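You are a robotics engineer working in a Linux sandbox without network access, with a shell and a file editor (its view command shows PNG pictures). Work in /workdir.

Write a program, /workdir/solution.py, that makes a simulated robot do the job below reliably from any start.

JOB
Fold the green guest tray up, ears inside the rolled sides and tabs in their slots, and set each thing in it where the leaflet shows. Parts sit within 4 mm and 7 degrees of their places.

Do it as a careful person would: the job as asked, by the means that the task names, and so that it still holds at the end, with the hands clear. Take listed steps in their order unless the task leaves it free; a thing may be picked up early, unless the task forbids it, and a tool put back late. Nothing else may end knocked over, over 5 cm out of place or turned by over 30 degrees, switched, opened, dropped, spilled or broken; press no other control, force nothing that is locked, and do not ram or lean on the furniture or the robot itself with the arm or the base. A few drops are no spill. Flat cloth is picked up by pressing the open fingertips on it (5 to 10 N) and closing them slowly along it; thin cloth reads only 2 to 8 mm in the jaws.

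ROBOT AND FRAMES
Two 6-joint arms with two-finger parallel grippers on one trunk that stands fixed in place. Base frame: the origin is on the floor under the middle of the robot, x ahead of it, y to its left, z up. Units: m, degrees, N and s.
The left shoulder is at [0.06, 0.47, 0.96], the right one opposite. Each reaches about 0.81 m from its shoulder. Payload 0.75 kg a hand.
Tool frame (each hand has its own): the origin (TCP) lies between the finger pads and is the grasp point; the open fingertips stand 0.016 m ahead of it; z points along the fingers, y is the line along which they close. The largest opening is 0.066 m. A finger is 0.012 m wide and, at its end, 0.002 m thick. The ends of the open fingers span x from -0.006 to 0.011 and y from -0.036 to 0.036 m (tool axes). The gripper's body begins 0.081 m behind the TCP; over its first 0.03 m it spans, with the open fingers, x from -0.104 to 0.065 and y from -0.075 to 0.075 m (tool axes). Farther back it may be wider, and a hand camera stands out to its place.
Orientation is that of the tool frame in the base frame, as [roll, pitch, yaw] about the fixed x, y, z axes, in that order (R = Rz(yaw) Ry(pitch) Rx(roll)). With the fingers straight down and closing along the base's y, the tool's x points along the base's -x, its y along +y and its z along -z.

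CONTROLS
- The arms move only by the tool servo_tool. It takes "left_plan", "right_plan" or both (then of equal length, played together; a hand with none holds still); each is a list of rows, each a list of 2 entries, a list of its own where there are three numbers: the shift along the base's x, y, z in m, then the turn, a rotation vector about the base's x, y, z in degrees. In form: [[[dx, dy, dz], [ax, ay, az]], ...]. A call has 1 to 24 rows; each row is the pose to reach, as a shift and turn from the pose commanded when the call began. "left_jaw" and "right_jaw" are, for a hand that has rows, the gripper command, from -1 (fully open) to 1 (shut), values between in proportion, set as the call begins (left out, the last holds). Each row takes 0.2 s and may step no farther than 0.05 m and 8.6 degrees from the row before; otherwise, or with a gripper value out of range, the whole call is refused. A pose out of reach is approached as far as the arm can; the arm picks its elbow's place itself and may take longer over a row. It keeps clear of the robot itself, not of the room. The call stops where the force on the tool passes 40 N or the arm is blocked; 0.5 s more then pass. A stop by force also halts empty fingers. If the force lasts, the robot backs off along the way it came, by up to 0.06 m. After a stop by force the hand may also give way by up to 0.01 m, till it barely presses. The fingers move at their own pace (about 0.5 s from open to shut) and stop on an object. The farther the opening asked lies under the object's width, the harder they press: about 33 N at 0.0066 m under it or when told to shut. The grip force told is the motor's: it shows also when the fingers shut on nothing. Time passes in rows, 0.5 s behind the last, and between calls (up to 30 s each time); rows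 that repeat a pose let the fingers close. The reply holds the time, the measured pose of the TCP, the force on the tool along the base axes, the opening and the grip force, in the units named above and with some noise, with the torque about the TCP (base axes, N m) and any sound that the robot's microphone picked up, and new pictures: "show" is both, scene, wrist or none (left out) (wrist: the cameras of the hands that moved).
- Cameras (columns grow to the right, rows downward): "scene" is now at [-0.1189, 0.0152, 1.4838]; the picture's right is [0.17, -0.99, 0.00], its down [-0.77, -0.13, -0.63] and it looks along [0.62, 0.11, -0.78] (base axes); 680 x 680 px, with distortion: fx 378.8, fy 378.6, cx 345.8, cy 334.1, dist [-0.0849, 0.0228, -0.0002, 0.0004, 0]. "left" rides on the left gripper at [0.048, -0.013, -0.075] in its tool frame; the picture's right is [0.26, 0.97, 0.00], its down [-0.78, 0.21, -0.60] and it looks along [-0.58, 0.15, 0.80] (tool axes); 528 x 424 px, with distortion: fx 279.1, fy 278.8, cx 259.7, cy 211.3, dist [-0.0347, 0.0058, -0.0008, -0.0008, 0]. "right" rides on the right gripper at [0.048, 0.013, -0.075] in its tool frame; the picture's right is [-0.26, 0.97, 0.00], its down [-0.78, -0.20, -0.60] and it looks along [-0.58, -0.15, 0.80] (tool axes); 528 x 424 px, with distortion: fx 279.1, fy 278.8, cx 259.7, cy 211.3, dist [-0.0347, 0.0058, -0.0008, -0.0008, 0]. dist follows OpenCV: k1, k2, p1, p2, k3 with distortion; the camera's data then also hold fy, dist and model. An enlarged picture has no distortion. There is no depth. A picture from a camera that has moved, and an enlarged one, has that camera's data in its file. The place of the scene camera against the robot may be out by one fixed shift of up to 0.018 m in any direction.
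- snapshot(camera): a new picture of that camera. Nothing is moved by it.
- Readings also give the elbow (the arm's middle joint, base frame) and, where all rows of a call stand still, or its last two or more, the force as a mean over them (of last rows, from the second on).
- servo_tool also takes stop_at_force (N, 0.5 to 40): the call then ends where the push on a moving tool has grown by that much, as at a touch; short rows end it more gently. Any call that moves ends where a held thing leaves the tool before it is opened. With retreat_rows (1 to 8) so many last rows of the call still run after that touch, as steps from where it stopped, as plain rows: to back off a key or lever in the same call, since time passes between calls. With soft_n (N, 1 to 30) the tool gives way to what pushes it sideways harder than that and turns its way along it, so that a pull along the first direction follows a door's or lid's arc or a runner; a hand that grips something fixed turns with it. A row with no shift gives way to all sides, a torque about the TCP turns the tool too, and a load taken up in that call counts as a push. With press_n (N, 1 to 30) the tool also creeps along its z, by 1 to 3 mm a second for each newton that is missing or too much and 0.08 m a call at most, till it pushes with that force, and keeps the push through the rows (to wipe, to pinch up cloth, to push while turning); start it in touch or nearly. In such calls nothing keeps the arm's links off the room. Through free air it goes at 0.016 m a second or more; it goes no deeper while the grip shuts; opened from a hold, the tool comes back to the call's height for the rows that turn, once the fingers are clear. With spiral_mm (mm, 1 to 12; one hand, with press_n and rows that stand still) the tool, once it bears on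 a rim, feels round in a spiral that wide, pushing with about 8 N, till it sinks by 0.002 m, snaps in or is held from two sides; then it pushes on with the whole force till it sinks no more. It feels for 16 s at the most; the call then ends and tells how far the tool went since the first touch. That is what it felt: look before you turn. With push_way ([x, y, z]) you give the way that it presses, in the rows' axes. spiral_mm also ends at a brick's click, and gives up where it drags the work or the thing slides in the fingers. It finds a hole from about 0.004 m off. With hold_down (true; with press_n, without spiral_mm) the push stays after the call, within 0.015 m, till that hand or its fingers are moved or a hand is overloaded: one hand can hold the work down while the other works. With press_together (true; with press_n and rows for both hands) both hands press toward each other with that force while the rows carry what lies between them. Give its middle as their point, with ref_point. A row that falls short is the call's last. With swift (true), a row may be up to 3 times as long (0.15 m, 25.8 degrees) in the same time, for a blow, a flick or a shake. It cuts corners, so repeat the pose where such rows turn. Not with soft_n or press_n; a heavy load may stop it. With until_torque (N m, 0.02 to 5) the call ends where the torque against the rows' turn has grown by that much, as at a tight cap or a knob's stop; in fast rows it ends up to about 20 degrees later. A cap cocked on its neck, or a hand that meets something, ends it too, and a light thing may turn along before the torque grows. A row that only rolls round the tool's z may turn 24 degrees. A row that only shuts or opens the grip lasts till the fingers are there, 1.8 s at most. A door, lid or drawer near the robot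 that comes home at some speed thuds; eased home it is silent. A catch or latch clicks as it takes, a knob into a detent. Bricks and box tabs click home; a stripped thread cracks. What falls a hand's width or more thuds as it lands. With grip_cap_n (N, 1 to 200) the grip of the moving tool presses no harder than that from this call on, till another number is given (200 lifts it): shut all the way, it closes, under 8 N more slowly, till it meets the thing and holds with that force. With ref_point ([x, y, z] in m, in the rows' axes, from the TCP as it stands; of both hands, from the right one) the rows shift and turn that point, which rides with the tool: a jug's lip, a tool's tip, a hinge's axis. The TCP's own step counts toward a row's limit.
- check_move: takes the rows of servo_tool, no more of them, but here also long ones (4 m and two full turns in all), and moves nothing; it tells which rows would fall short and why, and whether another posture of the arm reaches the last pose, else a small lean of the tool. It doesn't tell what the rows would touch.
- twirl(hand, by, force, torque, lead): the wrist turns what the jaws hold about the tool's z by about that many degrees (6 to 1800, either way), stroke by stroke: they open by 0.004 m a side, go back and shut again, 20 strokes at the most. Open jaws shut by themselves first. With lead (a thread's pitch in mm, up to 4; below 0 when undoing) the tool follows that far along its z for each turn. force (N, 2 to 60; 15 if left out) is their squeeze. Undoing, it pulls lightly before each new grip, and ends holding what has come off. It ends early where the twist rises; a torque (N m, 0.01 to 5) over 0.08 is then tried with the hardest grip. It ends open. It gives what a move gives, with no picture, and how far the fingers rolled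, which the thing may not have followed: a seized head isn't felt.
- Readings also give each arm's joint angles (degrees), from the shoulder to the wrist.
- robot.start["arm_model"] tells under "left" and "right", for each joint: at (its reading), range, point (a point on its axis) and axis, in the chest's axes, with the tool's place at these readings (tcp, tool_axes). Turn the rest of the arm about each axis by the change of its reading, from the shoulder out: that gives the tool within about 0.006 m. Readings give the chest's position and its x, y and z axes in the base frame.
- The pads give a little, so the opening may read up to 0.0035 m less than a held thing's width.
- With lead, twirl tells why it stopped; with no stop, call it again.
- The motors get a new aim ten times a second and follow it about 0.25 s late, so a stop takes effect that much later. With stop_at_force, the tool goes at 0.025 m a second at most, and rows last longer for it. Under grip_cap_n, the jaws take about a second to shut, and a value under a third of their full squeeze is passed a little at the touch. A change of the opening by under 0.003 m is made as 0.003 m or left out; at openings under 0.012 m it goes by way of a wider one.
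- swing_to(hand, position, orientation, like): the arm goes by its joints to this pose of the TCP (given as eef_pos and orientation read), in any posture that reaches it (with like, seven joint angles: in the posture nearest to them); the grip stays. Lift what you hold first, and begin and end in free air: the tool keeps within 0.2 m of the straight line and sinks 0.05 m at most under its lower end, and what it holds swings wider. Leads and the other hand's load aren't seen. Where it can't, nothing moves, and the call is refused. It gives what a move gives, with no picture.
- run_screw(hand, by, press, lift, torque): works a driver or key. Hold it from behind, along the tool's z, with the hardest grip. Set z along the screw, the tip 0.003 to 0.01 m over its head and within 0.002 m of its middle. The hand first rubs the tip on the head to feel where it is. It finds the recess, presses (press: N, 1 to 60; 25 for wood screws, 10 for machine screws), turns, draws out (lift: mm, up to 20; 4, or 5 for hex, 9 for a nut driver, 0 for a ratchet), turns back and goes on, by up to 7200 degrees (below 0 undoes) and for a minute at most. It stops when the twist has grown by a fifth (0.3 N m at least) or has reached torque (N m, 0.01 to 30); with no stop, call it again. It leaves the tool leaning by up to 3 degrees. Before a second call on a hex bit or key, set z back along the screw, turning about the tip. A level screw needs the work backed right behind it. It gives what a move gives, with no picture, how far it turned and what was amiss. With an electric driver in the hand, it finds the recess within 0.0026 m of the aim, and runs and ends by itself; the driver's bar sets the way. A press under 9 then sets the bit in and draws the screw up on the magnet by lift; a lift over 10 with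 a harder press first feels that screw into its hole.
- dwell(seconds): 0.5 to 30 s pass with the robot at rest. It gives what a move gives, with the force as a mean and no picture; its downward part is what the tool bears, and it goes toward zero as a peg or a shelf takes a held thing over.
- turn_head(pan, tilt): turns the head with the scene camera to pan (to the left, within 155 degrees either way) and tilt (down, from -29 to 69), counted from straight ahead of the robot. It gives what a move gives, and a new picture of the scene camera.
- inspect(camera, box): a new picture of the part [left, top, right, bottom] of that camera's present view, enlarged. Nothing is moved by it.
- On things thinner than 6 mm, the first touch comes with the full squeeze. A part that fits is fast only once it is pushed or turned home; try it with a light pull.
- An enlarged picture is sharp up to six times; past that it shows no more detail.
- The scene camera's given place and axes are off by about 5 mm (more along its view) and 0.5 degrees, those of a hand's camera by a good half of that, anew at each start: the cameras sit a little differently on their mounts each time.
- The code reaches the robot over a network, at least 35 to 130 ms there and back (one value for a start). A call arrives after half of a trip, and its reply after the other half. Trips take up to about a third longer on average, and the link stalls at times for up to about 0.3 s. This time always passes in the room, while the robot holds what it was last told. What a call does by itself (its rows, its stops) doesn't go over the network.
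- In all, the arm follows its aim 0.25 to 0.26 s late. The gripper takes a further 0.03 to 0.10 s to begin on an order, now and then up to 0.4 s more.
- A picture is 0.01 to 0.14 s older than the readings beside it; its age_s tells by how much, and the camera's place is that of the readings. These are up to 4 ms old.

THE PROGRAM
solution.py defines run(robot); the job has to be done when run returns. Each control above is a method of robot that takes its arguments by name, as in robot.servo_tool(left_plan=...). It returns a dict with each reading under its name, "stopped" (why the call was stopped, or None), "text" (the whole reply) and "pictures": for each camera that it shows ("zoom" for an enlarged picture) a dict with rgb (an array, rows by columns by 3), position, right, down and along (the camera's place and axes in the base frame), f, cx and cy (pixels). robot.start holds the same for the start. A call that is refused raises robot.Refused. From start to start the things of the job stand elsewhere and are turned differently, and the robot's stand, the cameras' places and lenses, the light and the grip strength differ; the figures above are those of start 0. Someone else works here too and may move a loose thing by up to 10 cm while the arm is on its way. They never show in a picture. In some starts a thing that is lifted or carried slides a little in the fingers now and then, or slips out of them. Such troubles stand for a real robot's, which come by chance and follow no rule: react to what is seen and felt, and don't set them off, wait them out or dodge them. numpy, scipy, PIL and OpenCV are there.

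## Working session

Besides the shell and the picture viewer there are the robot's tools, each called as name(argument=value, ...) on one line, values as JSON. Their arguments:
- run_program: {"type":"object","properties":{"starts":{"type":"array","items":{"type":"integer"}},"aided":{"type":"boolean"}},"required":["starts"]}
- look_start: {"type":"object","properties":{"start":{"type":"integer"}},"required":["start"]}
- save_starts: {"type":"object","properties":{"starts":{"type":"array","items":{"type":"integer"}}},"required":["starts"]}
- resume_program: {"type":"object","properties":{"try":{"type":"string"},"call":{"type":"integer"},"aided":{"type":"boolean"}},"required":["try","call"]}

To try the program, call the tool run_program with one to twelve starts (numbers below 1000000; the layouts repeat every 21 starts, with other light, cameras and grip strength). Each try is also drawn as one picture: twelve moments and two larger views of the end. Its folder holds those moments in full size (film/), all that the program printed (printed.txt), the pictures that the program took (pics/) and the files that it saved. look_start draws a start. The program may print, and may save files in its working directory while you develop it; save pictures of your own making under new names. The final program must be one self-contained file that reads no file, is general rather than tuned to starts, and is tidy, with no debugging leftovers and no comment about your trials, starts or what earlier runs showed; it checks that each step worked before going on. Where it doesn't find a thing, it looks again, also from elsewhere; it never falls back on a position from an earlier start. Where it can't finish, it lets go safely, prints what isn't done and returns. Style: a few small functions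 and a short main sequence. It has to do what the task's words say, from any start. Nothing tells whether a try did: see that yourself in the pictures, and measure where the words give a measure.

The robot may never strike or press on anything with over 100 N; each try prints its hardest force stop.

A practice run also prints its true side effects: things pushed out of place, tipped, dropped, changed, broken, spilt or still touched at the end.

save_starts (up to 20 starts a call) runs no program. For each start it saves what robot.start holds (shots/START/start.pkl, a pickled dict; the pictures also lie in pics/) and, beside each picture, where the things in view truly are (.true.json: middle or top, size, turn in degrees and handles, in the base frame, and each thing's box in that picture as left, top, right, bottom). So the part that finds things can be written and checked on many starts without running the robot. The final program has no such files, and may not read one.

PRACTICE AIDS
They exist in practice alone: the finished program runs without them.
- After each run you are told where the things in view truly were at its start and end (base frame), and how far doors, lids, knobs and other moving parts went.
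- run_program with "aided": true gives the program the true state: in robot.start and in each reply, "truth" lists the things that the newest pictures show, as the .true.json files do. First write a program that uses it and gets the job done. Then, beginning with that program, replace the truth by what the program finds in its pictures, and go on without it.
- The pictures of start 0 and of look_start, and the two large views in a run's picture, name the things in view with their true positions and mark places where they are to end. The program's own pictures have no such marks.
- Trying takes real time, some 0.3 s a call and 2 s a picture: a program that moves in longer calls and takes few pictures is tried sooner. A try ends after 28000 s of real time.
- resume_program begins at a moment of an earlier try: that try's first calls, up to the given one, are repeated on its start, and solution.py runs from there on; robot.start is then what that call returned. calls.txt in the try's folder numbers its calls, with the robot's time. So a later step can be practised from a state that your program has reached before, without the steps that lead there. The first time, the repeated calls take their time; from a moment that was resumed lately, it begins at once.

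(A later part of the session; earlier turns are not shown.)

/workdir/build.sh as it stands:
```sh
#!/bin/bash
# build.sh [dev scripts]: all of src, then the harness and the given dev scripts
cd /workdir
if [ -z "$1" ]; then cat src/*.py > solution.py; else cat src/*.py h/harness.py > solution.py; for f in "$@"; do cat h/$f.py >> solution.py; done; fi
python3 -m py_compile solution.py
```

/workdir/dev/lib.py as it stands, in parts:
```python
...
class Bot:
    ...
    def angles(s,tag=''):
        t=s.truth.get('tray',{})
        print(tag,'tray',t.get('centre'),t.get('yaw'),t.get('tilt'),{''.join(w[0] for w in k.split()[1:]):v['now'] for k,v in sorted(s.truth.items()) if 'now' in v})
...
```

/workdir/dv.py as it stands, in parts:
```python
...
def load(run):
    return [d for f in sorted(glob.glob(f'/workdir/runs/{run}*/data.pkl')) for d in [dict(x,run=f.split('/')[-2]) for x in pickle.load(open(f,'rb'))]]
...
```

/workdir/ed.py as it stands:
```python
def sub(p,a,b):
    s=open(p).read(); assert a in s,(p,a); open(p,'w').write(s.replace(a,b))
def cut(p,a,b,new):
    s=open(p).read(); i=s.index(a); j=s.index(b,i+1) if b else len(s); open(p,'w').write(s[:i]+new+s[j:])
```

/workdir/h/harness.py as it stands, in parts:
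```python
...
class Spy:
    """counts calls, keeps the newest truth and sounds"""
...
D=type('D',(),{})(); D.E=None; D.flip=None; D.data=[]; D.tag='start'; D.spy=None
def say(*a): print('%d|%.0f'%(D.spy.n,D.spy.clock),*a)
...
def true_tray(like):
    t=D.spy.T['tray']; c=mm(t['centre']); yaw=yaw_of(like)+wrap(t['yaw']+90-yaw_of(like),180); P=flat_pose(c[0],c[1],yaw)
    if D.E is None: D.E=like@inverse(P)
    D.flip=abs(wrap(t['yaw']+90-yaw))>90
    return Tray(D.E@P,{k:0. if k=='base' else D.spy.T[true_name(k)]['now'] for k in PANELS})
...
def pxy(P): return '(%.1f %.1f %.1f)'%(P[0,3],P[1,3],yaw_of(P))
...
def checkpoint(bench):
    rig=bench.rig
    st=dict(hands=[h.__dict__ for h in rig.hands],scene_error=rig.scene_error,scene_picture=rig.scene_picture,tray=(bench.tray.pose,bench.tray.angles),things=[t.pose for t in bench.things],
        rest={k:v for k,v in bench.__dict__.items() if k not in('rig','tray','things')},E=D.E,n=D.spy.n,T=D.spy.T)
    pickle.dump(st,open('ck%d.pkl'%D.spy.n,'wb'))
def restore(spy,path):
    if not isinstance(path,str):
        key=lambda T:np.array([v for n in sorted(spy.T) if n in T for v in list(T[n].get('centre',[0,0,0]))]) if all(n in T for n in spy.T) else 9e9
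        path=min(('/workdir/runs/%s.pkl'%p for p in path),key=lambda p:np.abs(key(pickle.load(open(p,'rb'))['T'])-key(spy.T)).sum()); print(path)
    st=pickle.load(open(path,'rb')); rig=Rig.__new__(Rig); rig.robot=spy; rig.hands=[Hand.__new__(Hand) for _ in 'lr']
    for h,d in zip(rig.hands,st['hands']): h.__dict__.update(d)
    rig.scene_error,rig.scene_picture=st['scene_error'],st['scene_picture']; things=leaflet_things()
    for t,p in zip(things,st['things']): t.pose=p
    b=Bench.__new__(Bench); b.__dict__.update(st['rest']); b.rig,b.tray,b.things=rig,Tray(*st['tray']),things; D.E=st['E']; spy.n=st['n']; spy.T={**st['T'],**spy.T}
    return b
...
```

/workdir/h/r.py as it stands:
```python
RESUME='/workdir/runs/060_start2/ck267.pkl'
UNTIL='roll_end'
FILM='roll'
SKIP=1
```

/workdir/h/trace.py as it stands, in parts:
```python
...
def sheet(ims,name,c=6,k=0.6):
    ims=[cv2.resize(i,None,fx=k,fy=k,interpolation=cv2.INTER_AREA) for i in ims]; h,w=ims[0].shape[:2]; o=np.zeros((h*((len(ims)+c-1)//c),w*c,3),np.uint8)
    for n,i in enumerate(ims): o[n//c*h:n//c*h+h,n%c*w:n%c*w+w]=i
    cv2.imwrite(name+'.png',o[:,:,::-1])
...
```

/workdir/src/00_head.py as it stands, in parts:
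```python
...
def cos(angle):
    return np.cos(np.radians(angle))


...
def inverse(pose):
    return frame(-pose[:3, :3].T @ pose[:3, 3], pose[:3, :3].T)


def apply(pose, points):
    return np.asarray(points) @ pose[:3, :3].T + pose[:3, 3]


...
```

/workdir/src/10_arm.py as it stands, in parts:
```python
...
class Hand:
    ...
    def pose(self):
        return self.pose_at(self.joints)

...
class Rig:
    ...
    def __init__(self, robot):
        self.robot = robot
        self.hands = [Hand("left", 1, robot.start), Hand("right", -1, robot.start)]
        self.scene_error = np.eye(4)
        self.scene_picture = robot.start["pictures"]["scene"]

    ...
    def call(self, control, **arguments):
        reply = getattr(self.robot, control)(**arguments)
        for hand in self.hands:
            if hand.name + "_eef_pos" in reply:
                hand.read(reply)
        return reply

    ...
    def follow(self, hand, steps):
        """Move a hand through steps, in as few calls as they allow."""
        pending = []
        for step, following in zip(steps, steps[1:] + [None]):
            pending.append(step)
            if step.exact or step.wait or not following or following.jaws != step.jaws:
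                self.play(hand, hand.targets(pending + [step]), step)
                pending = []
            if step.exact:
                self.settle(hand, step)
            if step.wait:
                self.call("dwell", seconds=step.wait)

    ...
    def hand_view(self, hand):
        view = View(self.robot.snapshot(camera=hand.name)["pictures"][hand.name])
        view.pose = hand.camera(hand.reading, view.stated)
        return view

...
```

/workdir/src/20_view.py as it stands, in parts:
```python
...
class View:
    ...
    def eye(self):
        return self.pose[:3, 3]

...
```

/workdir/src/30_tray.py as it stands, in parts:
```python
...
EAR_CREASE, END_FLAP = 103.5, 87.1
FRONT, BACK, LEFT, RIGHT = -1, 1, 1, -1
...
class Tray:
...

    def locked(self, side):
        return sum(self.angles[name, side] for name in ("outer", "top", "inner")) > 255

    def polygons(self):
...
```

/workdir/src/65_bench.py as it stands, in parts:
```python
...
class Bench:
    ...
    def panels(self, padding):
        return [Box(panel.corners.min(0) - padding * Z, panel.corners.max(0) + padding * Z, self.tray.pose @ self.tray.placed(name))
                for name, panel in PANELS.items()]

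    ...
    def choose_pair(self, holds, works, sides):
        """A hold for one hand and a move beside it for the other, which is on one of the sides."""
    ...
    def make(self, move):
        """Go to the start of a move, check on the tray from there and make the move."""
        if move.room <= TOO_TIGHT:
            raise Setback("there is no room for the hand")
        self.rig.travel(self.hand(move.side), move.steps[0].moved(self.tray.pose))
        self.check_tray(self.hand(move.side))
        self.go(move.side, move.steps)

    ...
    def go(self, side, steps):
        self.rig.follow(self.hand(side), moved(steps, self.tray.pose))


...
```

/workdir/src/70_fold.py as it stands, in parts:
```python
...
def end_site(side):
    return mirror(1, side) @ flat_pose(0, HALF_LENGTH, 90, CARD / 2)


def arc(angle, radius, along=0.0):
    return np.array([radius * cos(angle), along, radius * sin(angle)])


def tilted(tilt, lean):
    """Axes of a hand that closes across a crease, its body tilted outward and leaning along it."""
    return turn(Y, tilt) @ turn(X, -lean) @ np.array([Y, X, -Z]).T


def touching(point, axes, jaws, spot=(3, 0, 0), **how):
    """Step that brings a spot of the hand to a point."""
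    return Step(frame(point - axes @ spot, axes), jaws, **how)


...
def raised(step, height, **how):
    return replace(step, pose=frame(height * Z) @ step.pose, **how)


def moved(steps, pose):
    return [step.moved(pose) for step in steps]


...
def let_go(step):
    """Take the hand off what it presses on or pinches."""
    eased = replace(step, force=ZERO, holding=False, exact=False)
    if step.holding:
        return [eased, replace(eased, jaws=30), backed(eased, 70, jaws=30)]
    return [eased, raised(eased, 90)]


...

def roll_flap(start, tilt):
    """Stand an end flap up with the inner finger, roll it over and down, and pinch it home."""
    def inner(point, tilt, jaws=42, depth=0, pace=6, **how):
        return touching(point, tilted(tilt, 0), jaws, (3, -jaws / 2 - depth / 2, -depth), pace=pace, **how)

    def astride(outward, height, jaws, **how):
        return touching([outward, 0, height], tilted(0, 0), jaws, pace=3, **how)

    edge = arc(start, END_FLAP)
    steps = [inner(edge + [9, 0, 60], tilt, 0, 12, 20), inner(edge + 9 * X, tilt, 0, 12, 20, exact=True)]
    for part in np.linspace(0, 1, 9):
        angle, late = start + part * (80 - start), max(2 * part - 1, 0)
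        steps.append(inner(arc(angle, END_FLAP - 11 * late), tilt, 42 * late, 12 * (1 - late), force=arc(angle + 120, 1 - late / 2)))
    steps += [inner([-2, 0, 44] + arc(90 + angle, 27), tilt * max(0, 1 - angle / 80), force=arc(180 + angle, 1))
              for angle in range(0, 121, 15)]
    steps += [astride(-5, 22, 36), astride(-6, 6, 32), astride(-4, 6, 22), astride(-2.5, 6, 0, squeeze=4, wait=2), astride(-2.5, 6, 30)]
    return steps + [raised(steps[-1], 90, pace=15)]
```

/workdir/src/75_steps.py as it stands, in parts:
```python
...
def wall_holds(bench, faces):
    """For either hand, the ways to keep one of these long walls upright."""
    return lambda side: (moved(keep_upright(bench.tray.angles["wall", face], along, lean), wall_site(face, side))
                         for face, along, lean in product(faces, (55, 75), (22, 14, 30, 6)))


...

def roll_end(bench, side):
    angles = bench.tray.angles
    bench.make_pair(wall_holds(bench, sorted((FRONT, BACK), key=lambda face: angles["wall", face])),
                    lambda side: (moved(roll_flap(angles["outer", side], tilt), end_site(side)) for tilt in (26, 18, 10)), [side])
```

```bash
cd /workdir && ls runs/061_start2 && cat runs/061_start2/printed.txt && sed -n 1,400p runs/061_start2/calls.txt | tail -75 | cut -c1-150; cat dv.py
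```

```text
calls.txt
ck267.pkl
ck285.pkl
ck352.pkl
data.pkl
film
film.png
film347.png
pics
printed.txt
settles.pkl
solution.py
267|0 edge 353 board 277 place (418.8 0.0 0.0) E (2.5 -3.5 0.6) flip None
267|0 > crease_end -1
285|669 tray (419.4 -0.0 3.6) 89 85 87 88 83 86 34 1 1 38 1 1
285|669 > roll_end 1
292|684 room 2.3165023371433424
298|693 0 want [80.9 -3.  35.9] is [80.9 -3.  35.4] j 0/0 tray (0.0 0.0 -0.0) tilt 0 89 90 87 88 86 86 34 1 1 38 1 1
300|694 1 want [71.9 -3.  35.9] is [71.6 -2.5 36.5] j 0/0 tray (0.9 -1.1 -0.0) tilt 0 89 90 87 88 86 86 34 1 1 38 1 1
302|695 2 want [66.7 -3.  42.8] is [63.4 -3.1 46.1] j 0/0 tray (0.9 -2.1 -0.0) tilt 0 89 90 87 88 87 86 42 1 1 38 1 1
304|696 3 want [60.8 -3.  49.1] is [57.9 -2.3 51.9] j 0/0 tray (0.9 -2.1 -0.0) tilt 0 89 90 87 88 87 86 46 2 2 38 1 1
306|698 4 want [54.3 -3.  54.8] is [50.5 -2.4 57.4] j 0/0 tray (0.9 -2.1 -0.0) tilt 0 89 90 87 88 87 86 51 3 3 38 1 1
308|699 5 want [47.3 -3.  59.8] is [43.6 -1.9 62. ] j 0/0 tray (0.9 -2.1 -0.0) tilt 0 89 90 87 88 88 86 56 4 4 38 1 1
310|700 6 want [43.2 -3.  62.8] is [38.9 -2.5 64.6] j 10/10 tray (0.9 -2.1 -0.0) tilt 0 89 90 88 88 88 86 62 5 5 38 1 1
312|701 7 want [39.2 -3.  64.7] is [37.3 -2.1 66.2] j 21/21 tray (0.9 -2.1 -0.0) tilt 0 89 90 88 88 88 86 66 6 5 38 1 1
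314|702 8 want [35.5 -3.  65.7] is [34.  -2.  67.5] j 32/32 tray (0.9 -2.1 -0.0) tilt 0 89 90 88 88 89 86 72 6 5 38 1 1
316|703 9 want [32.1 -3.  65.7] is [30.8 -2.4 67. ] j 42/42 tray (0.9 -2.1 -0.0) tilt 0 89 90 89 88 89 86 78 6 5 38 1 1
318|705 10 want [16.9 -3.  61.8] is [13.7 -1.  64.3] j 42/42 tray (0.9 -2.1 -0.0) tilt 0 89 90 90 88 90 86 91 6 5 38 1 1
320|706 11 want [10.6 -3.  62.5] is [ 9.3 -1.3 64.6] j 42/42 tray (0.9 -2.1 -0.0) tilt 0 89 90 90 88 90 86 91 12 10 38 1 1
322|708 12 want [ 4.7 -3.  61.5] is [ 3.7 -1.4 63.3] j 42/42 tray (0.9 -2.1 -0.0) tilt 0 89 90 90 88 90 86 91 21 13 38 1 1
324|708 13 want [-0.5 -3.  59. ] is [-1.6 -1.7 60.7] j 42/42 tray (0.9 -2.1 -0.0) tilt 0 89 90 90 88 90 86 91 34 13 38 1 1
326|710 14 want [-4.5 -3.  55.1] is [-5.4 -1.6 57.4] j 42/42 tray (0.9 -2.1 -0.0) tilt 0 89 90 90 88 90 86 91 47 13 38 1 1
328|711 15 want [-7.1 -3.  50.4] is [-8.5 -1.8 52.9] j 42/42 tray (0.9 -2.1 -0.0) tilt 0 89 90 90 88 90 86 91 60 13 38 1 1
330|712 16 want [-8. -3. 44.] is [-8.8 -2.1 46.4] j 42/42 tray (0.9 -2.1 -0.0) tilt 0 89 90 89 88 90 86 89 76 12 38 1 1
332|713 17 want [-7.1 -3.  37. ] is [-7.1 -2.5 37.6] j 42/42 tray (0.9 -2.1 -0.0) tilt 0 89 90 89 88 89 86 87 97 11 38 1 1
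334|714 18 want [-4.4 -3.  30.5] is [-5.1 -2.5 32.6] j 42/42 tray (0.9 -2.1 -0.0) tilt 0 89 90 89 88 89 86 87 94 26 38 1 1
336|716 19 want [-5. -3. 22.] is [-8.4 -3.9 25.3] j 36/36 tray (0.9 -2.1 -0.0) tilt 0 89 90 89 88 89 86 88 101 31 38 1 1
338|718 20 want [-6. -3.  6.] is [-10.3  -5.    9. ] j 32/32 tray (0.9 -2.1 -0.0) tilt 0 89 90 89 88 90 86 89 101 50 38 1 1
340|719 21 want [-4. -3.  6.] is [-7.4 -2.4  8.7] j 22/23 tray (0.9 -2.1 -0.0) tilt 0 89 90 89 88 90 86 89 101 60 38 1 1
343|723 22 want [-2.5 -3.   6. ] is [-7.8 -1.2  8.9] j 0/18 tray (-1.1 -0.9 -0.0) tilt 0 89 90 89 88 90 87 89 100 61 38 1 1
345|724 23 want [-2.5 -3.   6. ] is [-2.9 -1.   5.9] j 30/30 tray (-1.1 -0.9 -0.0) tilt 0 89 90 89 88 90 87 89 101 60 38 1 1
347|726 24 want [-2.5 -3.  96. ] is [-0.9 -4.  98.9] j 30/30 tray (-1.1 -0.9 -0.0) tilt 0 89 90 87 88 87 87 51 59 33 38 1 1
352|739 tray (424.4 0.0 5.6) 89 88 87 88 85 87 51 59 33 37 1 1
278 645.7 s servo_tool
279 654.3 s dwell
280 659.8 s servo_tool
281 660.8 s servo_tool
282 662.6 s servo_tool
283 668.0 s servo_tool
284 668.8 s servo_tool
285 668.9 s inspect
286 674.7 s servo_tool
287 675.5 s servo_tool
288 675.5 s snapshot
289 678.3 s servo_tool
290 679.3 s servo_tool
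291 681.7 s servo_tool
292 684.0 s servo_tool
293 687.8 s servo_tool
294 687.8 s snapshot
295 688.9 s servo_tool
296 691.7 s servo_tool
297 692.7 s servo_tool
298 692.7 s snapshot
299 693.9 s servo_tool
300 694.0 s snapshot
301 695.2 s servo_tool
302 695.3 s snapshot
303 696.5 s servo_tool
304 696.6 s snapshot
305 697.8 s servo_tool
306 697.9 s snapshot
307 699.0 s servo_tool
308 699.1 s snapshot
309 700.1 s servo_tool
310 700.2 s snapshot
311 701.2 s servo_tool
312 701.3 s snapshot
313 702.3 s servo_tool
314 702.4 s snapshot
315 703.4 s servo_tool
316 703.5 s snapshot
317 704.9 s servo_tool
318 705.0 s snapshot
319 706.2 s servo_tool
320 706.3 s snapshot
321 707.5 s servo_tool
322 707.5 s snapshot
323 708.5 s servo_tool
324 708.6 s snapshot
325 709.6 s servo_tool
326 709.7 s snapshot
327 710.7 s servo_tool
328 710.8 s snapshot
329 712.0 s servo_tool
330 712.0 s snapshot
331 713.2 s servo_tool
332 713.3 s snapshot
333 714.5 s servo_tool
334 714.6 s snapshot
335 716.1 s servo_tool
336 716.1 s snapshot
337 718.2 s servo_tool
338 718.2 s snapshot
339 719.2 s servo_tool
340 719.3 s snapshot
341 720.3 s servo_tool
342 722.9 s dwell
343 723.0 s snapshot
344 724.0 s servo_tool
345 724.0 s snapshot
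346 726.1 s servo_tool
347 726.1 s snapshot
348 727.5 s servo_tool
349 729.3 s servo_tool
350 733.8 s servo_tool
351 739.0 s servo_tool
352 739.1 s inspect
exec(open('/workdir/off.py').read())
def load(run):
    return [d for f in sorted(glob.glob(f'/workdir/runs/{run}*/data.pkl')) for d in [dict(x,run=f.split('/')[-2]) for x in pickle.load(open(f,'rb'))]]
def view_of(d):
    v=View.__new__(View); v.rgb=d['rgb'].astype(np.float32); v.focal,v.centre,v.pose,v.stated=d['focal'],d['centre'],d['pose'].copy(),d['stated']; return v
def wire(v,tray,im=None,col=(255,0,255)):
    im=np.clip(v.rgb,0,255).astype(np.uint8).copy() if im is None else im
    for p in tray.polygons(): cv2.polylines(im,[np.round(v.project(p)*16).astype(np.int32)],True,col,1,cv2.LINE_AA,4)
    return im
def label(im,t): cv2.putText(im,t,(4,16),0,0.55,(255,255,0),2); return im
def bench_at(path):
    st=pickle.load(open(path,'rb')); rig=NoRig(); things=leaflet_things()
    for h,d in zip(rig.hands,st['hands']): h.__dict__.update(d)
    for t,p in zip(things,st['things']): t.pose=p
    b=Bench.__new__(Bench); b.__dict__.update(st['rest']); b.rig,b.tray,b.things=rig,Tray(*st['tray']),things; return b
def why(side,steps,obs,touch):
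    w=[]
    for i,step in enumerate(steps):
        j=solve(side,step.pose); w.append((602-np.linalg.norm(shoulder_to_wrist(side,step.pose)),'reach',i))
        w+=[(v,'lo%d'%k,i) for k,v in enumerate(j-JOINT_LOW)]+[(v,'hi%d'%k,i) for k,v in enumerate(JOINT_HIGH-j)]
        P=hand_points(step); w+=[(b.distance(P),'hand' if isinstance(b,OtherHand) else 'box%d'%k,i) for k,b in enumerate(obs)]+[(b.distance(P[:len(BODY)]),'pan%d'%k,i) for k,b in enumerate(touch)]
    return '%d:%s@%d'%min(w)
def explain(b,f,*a):
    def approach(hand,options):
        options=list(options); o=b.rig.other(hand); obs=b.obstacles()+([OtherHand(o.st)] if getattr(o,'st',None) else []); touch=b.panels(PADDING)+[b.table()]
        print(' '.join('%d/'%k+why(hand.side,moved(st,b.tray.pose),obs,touch) for k,st in enumerate(options)))
        st,room=roomiest(options,lambda st:margin(hand.side,moved(st,b.tray.pose),obs,touch),2); hand.st=st[-1].moved(b.tray.pose); return st
    b.approach=approach; f(b,*a)
```

```bash
cd /workdir && grep -n "roll_end" -A8 runs/047_start2/printed.txt | head -60; cat runs/050_start5/printed.txt | tail -40; cat shots/0/pics/000_scene.true.json | python3 -c "
import json,sys
for t in json.load(sys.stdin)['things']:
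    if 'tray' in t['name']: print(t)
"
```

```text
35:403|775 > roll_end 1
36-427|816 STOP stopped in row 2 (left hand): the held thing left the tool; 
37-435|840 tray (426.1 5.3 2.6) 84 84 89 83 89 84 89 83 96 28 1 1
38-435|840 > raise_end -1
39-460|885 tray (424.1 7.3 2.6) 84 84 89 83 89 84 89 83 96 23 1 1
421|0 tray (391.1 -23.3 -0.0) 71 67 86 83 85 85 38 1 1 36 -4 -4
436|824 0 want [129.2  -3.   63.3] is [130.   -3.1  62.5] j 42/42 tray (0.0 0.0 0.0) tilt 0 87 85 86 81 85 82 38 1 1 27 -4 -4
438|825 1 want [129.2  -3.   43.3] is [129.4  -2.8  42.7] j 42/42 tray (0.0 0.0 0.0) tilt 0 87 85 86 81 85 82 38 1 1 27 -4 -4
444|832 2 want [88.  -3.  27.4] is [90.5 -5.8 28.5] j 42/41 tray (2.0 -1.0 -1.0) tilt 0 87 85 86 82 85 83 40 1 1 27 -4 -4
446|833 3 want [83.3 -3.  35.5] is [79.5 -5.2 39.3] j 42/42 tray (2.0 -1.0 -1.0) tilt 0 87 85 86 82 85 83 50 2 1 27 -4 -4
448|834 4 want [72.4 -3.  48.5] is [64.9  1.  49.1] j 42/42 tray (2.0 -1.0 -1.0) tilt 0 87 85 86 82 85 83 60 2 2 27 -4 -4
450|836 5 want [58.8 -3.  58.8] is [50.8  0.  60.2] j 42/42 tray (2.0 -1.0 -1.0) tilt 0 87 85 87 82 86 83 69 3 3 27 -4 -4
452|837 6 want [43.3 -3.  65.8] is [36.7  0.1 64.1] j 42/42 tray (2.0 -1.0 -1.0) tilt 0 87 85 88 81 88 83 78 4 4 27 -4 -4
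454|839 7 want [26.6 -3.  69.2] is [20.6  0.1 67.9] j 42/42 tray (2.0 -1.0 -1.0) tilt 0 87 85 89 81 89 83 88 5 4 27 -4 -4
456|840 8 want [11.3 -3.  64.8] is [ 6.3  0.4 63.2] j 42/42 tray (2.0 -0.0 -1.0) tilt 0 87 85 90 81 90 83 91 22 13 27 -4 -4
458|842 9 want [ 5.1 -3.  63.3] is [-0.1  0.1 61.2] j 42/42 tray (3.0 -0.1 -1.0) tilt 0 87 85 90 81 91 83 91 36 13 27 -4 -4
460|843 10 want [-0.3 -3.  60.2] is [-4.6 -0.3 59.1] j 42/42 tray (3.0 -0.1 -1.0) tilt 0 87 85 90 81 91 82 91 46 12 27 -4 -4
462|844 11 want [-4.4 -3.  55.9] is [-10.7  -0.7  55. ] j 42/42 tray (3.0 -0.1 -1.0) tilt 0 87 85 90 81 90 82 91 59 11 27 -4 -4
464|845 12 want [-7.1 -3.  50.6] is [-13.7  -0.8  50.1] j 42/42 tray (3.0 -0.1 -1.0) tilt 0 87 85 90 81 90 82 91 70 10 27 -4 -4
466|847 13 want [-8. -3. 44.] is [-14.9  -0.5  43.3] j 42/42 tray (3.0 -0.1 -1.0) tilt 0 87 85 90 81 90 82 91 81 10 27 -4 -4
468|848 14 want [-7.1 -3.  37. ] is [-12.5  -0.3  36.7] j 42/42 tray (3.0 -0.1 -1.0) tilt 0 87 85 89 81 89 82 88 94 10 27 -4 -4
470|849 15 want [-4.4 -3.  30.5] is [-10.4  -0.3  29. ] j 42/42 tray (3.0 -0.1 -1.0) tilt 0 87 85 89 80 89 82 88 99 19 27 -4 -4
472|851 16 want [-5. -3. 22.] is [-9.7  0.8 19.3] j 36/36 tray (3.0 -0.1 -1.0) tilt 0 87 85 89 79 89 81 89 101 34 25 -4 -4
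474|853 17 want [-6. -3.  6.] is [-13.2   0.8   5.8] j 32/32 tray (3.0 0.9 -1.0) tilt 0 87 85 89 79 89 81 89 100 41 24 -4 -4
476|854 18 want [-5. -3.  6.] is [-9.9 -1.3  5.8] j 22/21 tray (4.0 -2.1 -2.0) tilt 0 87 85 89 82 89 83 89 101 59 27 -4 -4
477|856 STOP stopped in row 2 (left hand): the held thing left the tool; 
479|857 19 want [-3. -3.  6.] is [-5.8 -0.6  6.1] j 12/11 tray (4.0 -2.1 -1.0) tilt 0 87 85 89 82 89 84 89 78 95 27 -4 -4
481|858 20 want [-2.5 -3.   6. ] is [-4.2 -1.3  5.3] j 0/5 tray (3.9 -3.1 -1.0) tilt 0 87 85 90 82 90 84 90 73 107 27 -4 -4
483|859 21 want [-2.5 -3.   6. ] is [-4.2 -1.4  5.4] j 0/5 tray (3.9 -3.1 -1.0) tilt 0 87 85 90 82 90 84 90 73 107 27 -4 -4
485|860 22 want [-2.5 -3.   6. ] is [-3.4 -2.1  4.8] j 24/24 tray (3.9 -3.1 -1.0) tilt 0 87 85 89 82 89 84 89 75 93 27 -4 -4
487|862 23 want [-2.5 -3.  96. ] is [-4.6  0.  94.3] j 24/25 tray (-0.8 12.0 -1.0) tilt 25 87 85 89 77 89 74 88 76 88 26 -0 -2
{'name': 'green guest tray', 'centre': [0.501, 0.098, 0.741], 'size': [0.211, 0.112, 0.002], 'yaw': -87.0, 'tilt': 0, 'foot_top_z': [0.74, 0.742], 'box': [317, 309, 403, 349]}
{'name': 'green guest tray left front ear', 'centre': [0.419, 0.221, 0.741], 'handles': [[0.422, 0.241, 0.741]], 'moves': 'turns', 'axis': [1.0, 0.05, 0.0], 'pivot': [0.418, 0.197, 0.741], 'now': -0.0, 'shut_open': [90.0, 0.0], 'box': [296, 341, 318, 356]}
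{'name': 'green guest tray left inner wall', 'centre': [0.492, 0.271, 0.741], 'handles': [[0.491, 0.284, 0.741]], 'moves': 'turns', 'axis': [1.0, 0.05, 0.0], 'pivot': [0.493, 0.25, 0.741], 'now': -0.0, 'shut_open': [90.0, 0.0], 'box': [284, 308, 306, 340]}
{'name': 'green guest tray left wall top', 'centre': [0.493, 0.248, 0.741], 'moves': 'turns', 'axis': [1.0, 0.05, 0.0], 'pivot': [0.494, 0.245, 0.741], 'now': -0.0, 'shut_open': [90.0, 0.0], 'box': [299, 308, 308, 340]}
{'name': 'green guest tray left outer wall', 'centre': [0.495, 0.225, 0.741], 'moves': 'turns', 'axis': [1.0, 0.05, 0.0], 'pivot': [0.496, 0.203, 0.741], 'now': 0.0, 'shut_open': [90.0, 0.0], 'box': [300, 307, 323, 342]}
{'name': 'green guest tray left back ear', 'centre': [0.57, 0.229, 0.741], 'handles': [[0.565, 0.249, 0.741]], 'moves': 'turns', 'axis': [1.0, 0.05, 0.0], 'pivot': [0.573, 0.205, 0.741], 'now': 0.0, 'shut_open': [90.0, 0.0], 'box': [306, 298, 327, 309]}
{'name': 'green guest tray front wall', 'centre': [0.424, 0.094, 0.741], 'moves': 'turns', 'axis': [-0.05, 1.0, 0.0], 'pivot': [0.445, 0.095, 0.741], 'now': -0.0, 'shut_open': [90.0, 0.0], 'box': [315, 342, 401, 364]}
{'name': 'green guest tray right front ear', 'centre': [0.433, -0.033, 0.741], 'handles': [[0.438, -0.053, 0.741]], 'moves': 'turns', 'axis': [-1.0, -0.05, 0.0], 'pivot': [0.429, -0.01, 0.741], 'now': 0.0, 'shut_open': [90.0, 0.0], 'box': [400, 350, 423, 364]}
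```

```bash
cd /workdir && cat > h/x4.py <<'EOF'
def tell(b,side,t):
    hand=b.hand(side); v=b.rig.hand_view(hand); tr=true_tray(b.tray.pose); say(t,'is',apply(inverse(b.tray.pose@end_site(side)),hand.pose[:3,3]),'j %.1f'%hand.opening,'tray',pxy(inverse(b.tray.pose)@tr.pose),D.spy.T['tray'].get('tilt'),' '.join('%.0f'%tr.angles[k,side] for k in ('outer','top','inner'))); return label(v.rgb.astype(np.uint8).copy(),str(t))
def label(im,t): cv2.putText(im,t,(4,26),0,0.9,(255,255,0),2); return im
def astride(outward,height,jaws,**how): return touching([outward,0,height],tilted(0,0),jaws,pace=3,**how).moved(end_site(1))
def run(robot):
    D.spy=spy=Spy(robot); b=restore(spy,'/workdir/runs/061_start2/ck285.pkl'); side=1; angles=b.tray.angles; ims=[]
    hold,work=b.choose_pair(wall_holds(b, sorted((FRONT, BACK), key=lambda face: angles["wall", face])),lambda side: (moved(roll_flap(angles["outer", side], tilt), end_site(side))[:-5] for tilt in (26, 18, 10)), [side])
    b.make(hold); b.make(work); b.go(side,[astride(-6,10,32),astride(-4,10,22)]); ims.append(tell(b,side,'astride')); checkpoint(b); say('ck')
    for t,st in (('pinch',astride(-2.5,10,0)),('down5',astride(-2.5,10,0,force=-5*Z)),('down10',astride(-2.5,10,0,force=-10*Z)),('cap8',astride(-2.5,10,0,force=-10*Z,squeeze=8)),
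                 ('cap8 z6',astride(-2.5,6,0,force=-12*Z,squeeze=8)),('ease',astride(-2.5,6,0)),('open14',astride(-2.5,6,14)),('open30',astride(-2.5,6,30)),('up',astride(-2.5,70,40))):
        b.go(side,[st]); ims.append(tell(b,side,t))
    sheet(ims,'roll',4,0.8)
EOF
./build.sh aided trace x4
```

```text
(no output)
```

resume_program(try="061_start2", call=285, aided=true)

```text
start 2: the program ran to its end; ended at 725 s after 42 calls; force stops 0; side effects: guest back is still touched; picture: runs/062_start2/film.png
truly, at the start (base frame, m): green guest tray middle [0.465, -0.042, 0.741], turned -83.0 degrees; mouthwash middle [0.572, -0.307, 0.776], turned 107.0 degrees; hand lotion middle [0.568, 0.231, 0.776], turned -153.0 degrees; guest soap middle [0.426, 0.232, 0.751], turned 4.0 degrees; cotton pad box middle [0.477, -0.285, 0.752], turned 148.0 degrees; lip balm tin middle [0.505, 0.22, 0.75], turned -16.0 degrees; green guest tray left front ear middle [0.374, 0.075, 0.741], turned to -0.0 degrees (shut 90.0, open 0.0); green guest tray left wall top middle [0.446, 0.107, 0.741], turned to -0.0 degrees (shut 90.0, open 0.0); green guest tray left inner wall middle [0.443, 0.13, 0.741], turned to -0.0 degrees (shut 90.0, open 0.0); green guest tray left outer wall middle [0.449, 0.084, 0.741], turned to 0.0 degrees (shut 90.0, open 0.0); green guest tray right front ear middle [0.406, -0.178, 0.741], turned to 0.0 degrees (shut 90.0, open 0.0); green guest tray front wall middle [0.388, -0.052, 0.741], turned to -0.0 degrees (shut 90.0, open 0.0); green guest tray left back ear middle [0.523, 0.094, 0.741], turned to 0.0 degrees (shut 90.0, open 0.0); green guest tray right outer wall middle [0.481, -0.168, 0.741], turned to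 0.0 degrees (shut 90.0, open 0.0); green guest tray right wall top middle [0.484, -0.191, 0.741], turned to -0.0 degrees (shut 90.0, open 0.0); green guest tray right inner wall middle [0.487, -0.214, 0.741], turned to -0.0 degrees (shut 90.0, open 0.0)
truly, at the end (base frame, m): green guest tray middle [0.419, -0.007, 0.741], turned -85.0 degrees; mouthwash middle [0.572, -0.307, 0.776], turned 107.0 degrees; hand lotion middle [0.568, 0.231, 0.776], turned -153.0 degrees; guest soap middle [0.426, 0.232, 0.751], turned 4.0 degrees; cotton pad box middle [0.477, -0.285, 0.752], turned 148.0 degrees; lip balm tin middle [0.505, 0.22, 0.75], turned -16.0 degrees; green guest tray left wall top middle [0.411, 0.096, 0.783], turned to 88.3 degrees (shut 90.0, open 0.0); green guest tray right back ear middle [0.459, -0.109, 0.76], turned to 86.8 degrees (shut 90.0, open 0.0); green guest tray back wall middle [0.475, -0.003, 0.762], turned to 90.3 degrees (shut 90.0, open 0.0); green guest tray left inner wall middle [0.411, 0.094, 0.763], turned to 92.2 degrees (shut 90.0, open 0.0); green guest tray left outer wall middle [0.41, 0.098, 0.762], turned to 89.4 degrees (shut 90.0, open 0.0); green guest tray left front ear middle [0.378, 0.093, 0.762], turned to 89.5 degrees (shut 90.0, open 0.0); green guest tray left back ear middle [0.442, 0.098, 0.76], turned to 89.5 degrees (shut 90.0, open 0.0); green guest tray right outer wall middle [0.429, -0.13, 0.754], turned to 37.4 degrees (shut 90.0, open 0.0); green guest tray right wall top middle [0.43, -0.148, 0.768], turned to 1.1 degrees (shut 90.0, open 0.0); green guest tray right front ear middle [0.394, -0.114, 0.761], turned to 87.6 degrees (shut 90.0, open 0.0)
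truly, parts that move: green guest tray left front ear turns from 90 (shut) to 0 (open) degrees: -0 at the start, -0 to 90 on the way, 89.5 at the end; green guest tray left wall top turns from 90 (shut) to 0 (open) degrees: -0 at the start, -0 to 104.1 on the way, 88.3 at the end; green guest tray left inner wall turns from 90 (shut) to 0 (open) degrees: -0 at the start, -0 to 108.5 on the way, 92.2 at the end; green guest tray left outer wall turns from 90 (shut) to 0 (open) degrees: 0 at the start, 0 to 90.6 on the way, 89.4 at the end; green guest tray right front ear turns from 90 (shut) to 0 (open) degrees: 0 at the start, 0 to 88.7 on the way, 87.6 at the end; green guest tray front wall turns from 90 (shut) to 0 (open) degrees: -0 at the start, -0 to 90.8 on the way, 89.4 at the end; green guest tray left back ear turns from 90 (shut) to 0 (open) degrees: 0 at the start, 0 to 90 on the way, 89.5 at the end; green guest tray right outer wall turns from 90 (shut) to 0 (open) degrees: 0 at the start, 0 to 69.5 on the way, 37.4 at the end
309|710 astride is [-7.1 -1.9 10.6] j 22.4 tray (0.9 -1.1 -0.0) 0 91 104 54
309|710 ck
311|711 pinch is [-2.7 -1.4 10.6] j 5.3 tray (0.9 -1.1 -0.0) 0 90 72 108
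313|712 down5 is [-2.7 -1.3 10.4] j 5.3 tray (0.9 -1.1 -0.0) 0 90 72 108
315|714 down10 is [-2.7 -1.5 10.4] j 5.3 tray (0.9 -1.1 -0.0) 0 90 72 108
317|715 cap8 is [-2.7 -1.3  9. ] j 5.9 tray (0.9 -1.1 -0.0) 0 89 86 94
318|716 SOUND heard: click, click ['heard']
319|716 cap8 z6 is [-2.5 -1.2  2.3] j 5.9 tray (0.9 -1.1 -0.0) 0 89 88 92
321|718 ease is [-2.3 -0.4  4. ] j 5.3 tray (0.9 -1.1 -0.0) 1 90 88 92
323|719 open14 is [-4.7 -4.   7.9] j 14.2 tray (1.0 -0.1 -0.0) 0 89 88 92
325|720 open30 is [-4.  -3.5  8. ] j 30.4 tray (2.0 -0.2 -0.0) 0 89 88 92
327|725 up is [-2.  -2.1 70.9] j 40.3 tray (2.0 -0.2 -0.0) 0 89 88 92
```

View /workdir/runs/062_start2/roll.png

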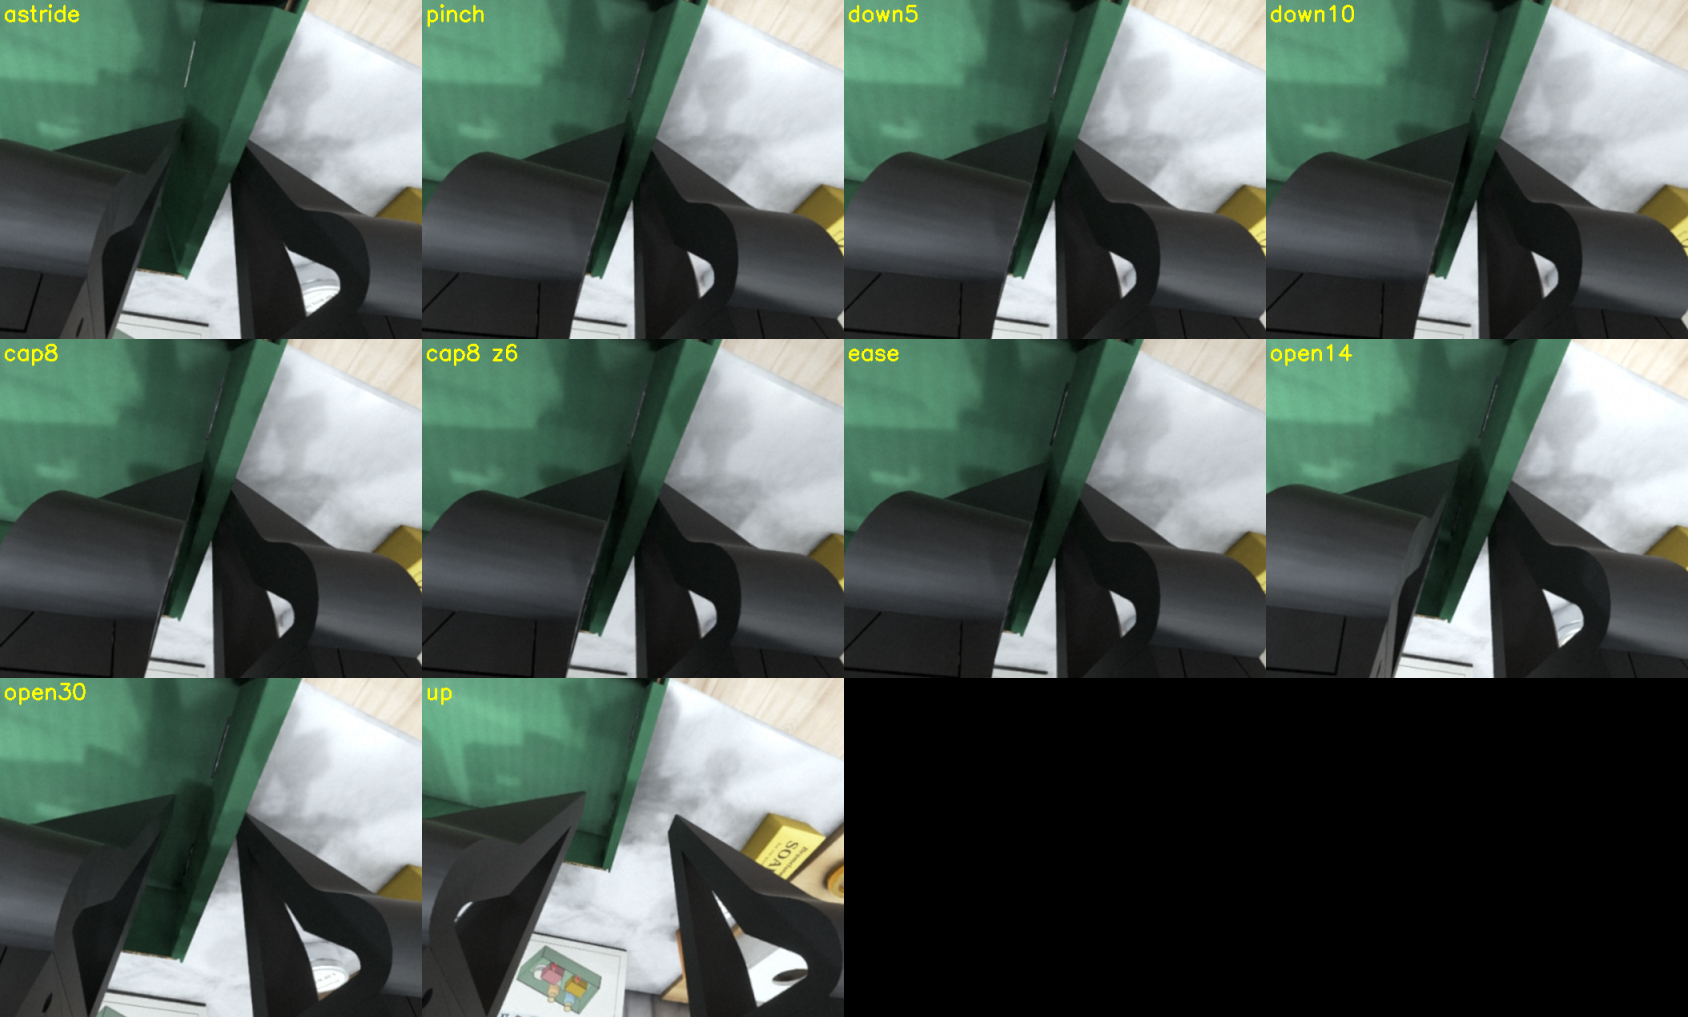

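```bash
cd /workdir && python3 - <<'EOF'
from ed import *
cut('src/70_fold.py','def roll_flap',None,'''def astride(outward, height, jaws, **how):
    """Step with a finger on either side of an end wall."""
    return touching([outward, 0, height], tilted(0, 0), jaws, pace=3, **how)


def roll_flap(outer, inner, tilt):
    """Stand an end flap up with the inner finger and roll it over and down, given the slopes of its two panels."""
    def at(point, tilt, jaws=42, depth=0, pace=6, **how):
        return touching(point, tilted(tilt, 0), jaws, (3, -jaws / 2 - depth / 2, -depth), pace=pace, **how)

    if inner < 100:
        start = (outer + inner) / 2
        steps, outer, inner = [at(arc(start, END_FLAP) + 9 * X, tilt, 0, 12, 20, exact=True)], 90, 105
        for part in np.linspace(0, 1, 9):
            angle, late = start + part * (80 - start), max(2 * part - 1, 0)
            steps.append(at(arc(angle, END_FLAP - 11 * late), tilt, 42 * late, 12 * (1 - late), force=arc(angle + 120, 1 - late / 2)))
    else:
        inner = min(inner, 180)
        steps = [at(arc(outer, 44) + arc(inner - 30, 32), 0, pace=20, exact=True)]
    for angle in np.arange(inner - 15, 211, 15):
        steps.append(at(arc(outer, 44) - 2 * X + arc(angle, 27), tilt * max(0, 170 - angle) / 80, force=arc(angle + 90, 1)))
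    return [raised(steps[0], 50, exact=False)] + steps + [astride(-5, 22, 36), astride(-6, 11, 32)]


def press_home():
    """Pinch a rolled end together and let the fingers slide down it, which draws its tabs into their slots."""
    sliding = astride(-2.5, 6, 0, force=-12 * Z, squeeze=8)
    return [astride(-4, 11, 22), astride(-2.5, 11, 0), raised(sliding, 5), sliding, sliding, astride(-2.5, 6, 0), astride(-3, 8, 26)]


''')
cut('src/75_steps.py','def roll_end',None,'''def roll_end(bench, side):
    """Roll an end flap over the ears and press it till both of its tabs click."""
    angles, site = bench.tray.angles, end_site(side)
    hold, roll = bench.choose_pair(
        wall_holds(bench, sorted((FRONT, BACK), key=lambda face: angles["wall", face])),
        lambda side: (moved(roll_flap(angles["outer", side], bench.tray.rolled(side), tilt) + press_home(), site)
                      for tilt in (26, 18, 10)), [side])
    bench.make(hold)
    clicks = bench.rig.clicks
    bench.make(roll)
    for _ in range(2):
        if bench.rig.clicks < clicks + 2:
            bench.go(side, moved(press_home(), site))
    for move in (roll, hold):
        bench.go(move.side, let_go(move.steps[-1]))


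''')
sub('src/30_tray.py','''    def locked(self, side):
        return sum(self.angles[name, side] for name in ("outer", "top", "inner")) > 255
''','''    def rolled(self, side):
        """The slope of an end's inner panel: 0 in the flat blank, 270 with its tabs in their slots."""
        return sum(self.angles[name, side] for name in ("outer", "top", "inner"))

    def locked(self, side):
        return self.rolled(side) > 258
''')
sub('src/10_arm.py','''        self.scene_error = np.eye(4)
        self.scene_picture''','''        self.scene_error, self.clicks = np.eye(4), 0
        self.scene_picture''')
sub('src/10_arm.py','''        reply = getattr(self.robot, control)(**arguments)
''','''        reply = getattr(self.robot, control)(**arguments)
        self.clicks += str(reply.get("heard")).count("click")
''')
sub('src/10_arm.py','not following or following.jaws != step.jaws:','not following or (following.jaws, following.squeeze) != (step.jaws, step.squeeze):')
sub('h/harness.py',"rig.robot=spy;","rig.robot=spy; rig.clicks=0;")
open('h/r.py','w').write("RESUME=['061_start2/ck285','061_start2/ck352']\nUNTIL='zzz'\n")
EOF
./build.sh aided r
```

```text
(no output)
```

resume_program(try="061_start2", call=352, aided=true)

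```text
start 2: the program ran to its end; ended at 932 s after 91 calls; force stops 3, the hardest at 40 N; side effects: none; picture: runs/063_start2/film.png
truly, at the start (base frame, m): green guest tray middle [0.465, -0.042, 0.741], turned -83.0 degrees; mouthwash middle [0.572, -0.307, 0.776], turned 107.0 degrees; hand lotion middle [0.568, 0.231, 0.776], turned -153.0 degrees; guest soap middle [0.426, 0.232, 0.751], turned 4.0 degrees; cotton pad box middle [0.477, -0.285, 0.752], turned 148.0 degrees; lip balm tin middle [0.505, 0.22, 0.75], turned -16.0 degrees; green guest tray left front ear middle [0.374, 0.075, 0.741], turned to -0.0 degrees (shut 90.0, open 0.0); green guest tray left wall top middle [0.446, 0.107, 0.741], turned to -0.0 degrees (shut 90.0, open 0.0); green guest tray left inner wall middle [0.443, 0.13, 0.741], turned to -0.0 degrees (shut 90.0, open 0.0); green guest tray left outer wall middle [0.449, 0.084, 0.741], turned to 0.0 degrees (shut 90.0, open 0.0); green guest tray right front ear middle [0.406, -0.178, 0.741], turned to 0.0 degrees (shut 90.0, open 0.0); green guest tray front wall middle [0.388, -0.052, 0.741], turned to -0.0 degrees (shut 90.0, open 0.0); green guest tray left back ear middle [0.523, 0.094, 0.741], turned to 0.0 degrees (shut 90.0, open 0.0); green guest tray right outer wall middle [0.481, -0.168, 0.741], turned to 0.0 degrees (shut 90.0, open 0.0); green guest tray right wall top middle [0.484, -0.191, 0.741], turned to -0.0 degrees (shut 90.0, open 0.0); green guest tray right inner wall middle [0.487, -0.214, 0.741], turned to -0.0 degrees (shut 90.0, open 0.0)
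truly, at the end (base frame, m): green guest tray middle [0.427, -0.012, 0.741], turned -90.0 degrees; mouthwash middle [0.572, -0.307, 0.776], turned 107.0 degrees; hand lotion middle [0.568, 0.231, 0.776], turned -153.0 degrees; guest soap middle [0.426, 0.232, 0.751], turned 4.0 degrees; cotton pad box middle [0.477, -0.285, 0.752], turned 148.0 degrees; lip balm tin middle [0.505, 0.22, 0.75], turned -16.0 degrees; large flush button middle [0.422, 0.465, 0.761], turned -90.0 degrees; small flush button middle [0.422, 0.392, 0.761], turned -90.0 degrees; small trim ring middle [0.422, 0.319, 0.754], turned -90.0 degrees; cover plate middle [0.546, 0.381, 0.767], turned -90.0 degrees; back plate middle [0.522, 0.615, 0.769], turned -90.0 degrees; flush plate board middle [0.552, 0.605, 0.749], turned -90.0 degrees; green guest tray right inner wall middle [0.428, -0.171, 0.782], turned to 0.8 degrees (shut 90.0, open 0.0); green guest tray right wall top middle [0.428, -0.153, 0.768], turned to 1.0 degrees (shut 90.0, open 0.0); flush plate leaflet middle [0.684, 0.545, 0.897], turned -90.0 degrees; green guest tray right outer wall middle [0.428, -0.134, 0.754], turned to 37.1 degrees (shut 90.0, open 0.0)
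truly, parts that move: green guest tray left front ear turns from 90 (shut) to 0 (open) degrees: -0 at the start, -0 to 162.9 on the way, 93 at the end; green guest tray left wall top turns from 90 (shut) to 0 (open) degrees: -0 at the start, -0 to 101.3 on the way, 58.8 at the end; green guest tray left inner wall turns from 90 (shut) to 0 (open) degrees: -0 at the start, -0 to 60.8 on the way, 32.9 at the end; green guest tray left outer wall turns from 90 (shut) to 0 (open) degrees: 0 at the start, 0 to 90.6 on the way, 51.3 at the end; green guest tray right front ear turns from 90 (shut) to 0 (open) degrees: 0 at the start, 0 to 88.4 on the way, 88.4 at the end; green guest tray front wall turns from 90 (shut) to 0 (open) degrees: -0 at the start, -0 to 90 on the way, 89.4 at the end; green guest tray left back ear turns from 90 (shut) to 0 (open) degrees: 0 at the start, 0 to 162.1 on the way, 93.8 at the end; green guest tray right outer wall turns from 90 (shut) to 0 (open) degrees: 0 at the start, 0 to 37.6 on the way, 37.1 at the end
/workdir/runs/061_start2/ck352.pkl
352|0 edge 353 board 277 place (418.8 0.0 0.0) E (2.5 -3.5 0.6) flip None
352|0 > shift
367|768 tray (417.4 0.9 0.6) 89 88 87 88 85 87 51 59 33 37 1 1
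367|768 > roll_end 1
380|796 STOP stopped in row 8 (left hand): the force on the tool passed i
380|796 SETBACK stopped in row 8 (left hand): the force on the tool passed its limit at 40 N (the readings are from after the stop); the commanded pose is now the measured one
385|810 tray (425.5 -9.0 1.6) 89 88 89 88 86 87 51 59 33 37 1 1
385|810 > roll_end 1
403|844 STOP stopped in row 9 (left hand): the force on the tool passed i
403|844 SETBACK stopped in row 9 (left hand): the force on the tool passed its limit at 40 N (the readings are from after the stop); the commanded pose is now the measured one
408|858 tray (425.6 -15.0 2.6) 89 88 90 88 90 87 51 59 33 37 1 1
408|858 > shift
422|886 tray (421.4 -0.0 0.6) 89 88 90 88 90 87 51 59 33 37 1 1
422|886 > roll_end 1
438|918 STOP stopped in row 4 (left hand): the force on the tool passed i
438|918 SETBACK stopped in row 4 (left hand): the force on the tool passed its limit at 40 N (the readings are from after the stop); the commanded pose is now the measured one
443|932 tray (429.6 -10.9 0.6) 89 88 93 88 94 87 51 59 33 37 1 1
```

```bash
cd /workdir && python3 - <<'EOF'
from ed import *
cut('src/70_fold.py','    if inner < 100:','def press_home','''    if inner < 100:
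        start, first = (outer + inner) / 2, 90
        steps = [at(arc(start, END_FLAP) + 9 * X, tilt, 0, 12, 20, exact=True)]
        for part in np.linspace(0, 1, 9):
            angle, late = start + part * (80 - start), max(2 * part - 1, 0)
            steps.append(at(arc(angle, END_FLAP - 11 * late), tilt, 42 * late, 12 * (1 - late), force=arc(angle + 120, 1 - late / 2)))
    else:   # it has been rolled before and has sprung back: the outer finger brings the outer panel up
        first = 180
        steps = [at(arc(outer, 44) + arc(min(inner, 170) - 30, 32), tilt, pace=20, exact=True),
                 at([44 * cos(outer) - 26, 0, 49], tilt), at([-34, 0, 49], tilt, force=-X)]
    for angle in range(first, 211, 15):
        steps.append(at([-2, 0, 44] + arc(angle, 27), tilt * max(0, 170 - angle) / 80, force=arc(angle + 90, 1)))
    return [raised(steps[0], 50, exact=False)] + steps + [astride(-5, 22, 36), astride(-6, 11, 32)]


''')
EOF
./build.sh aided r
```

```text
(no output)
```

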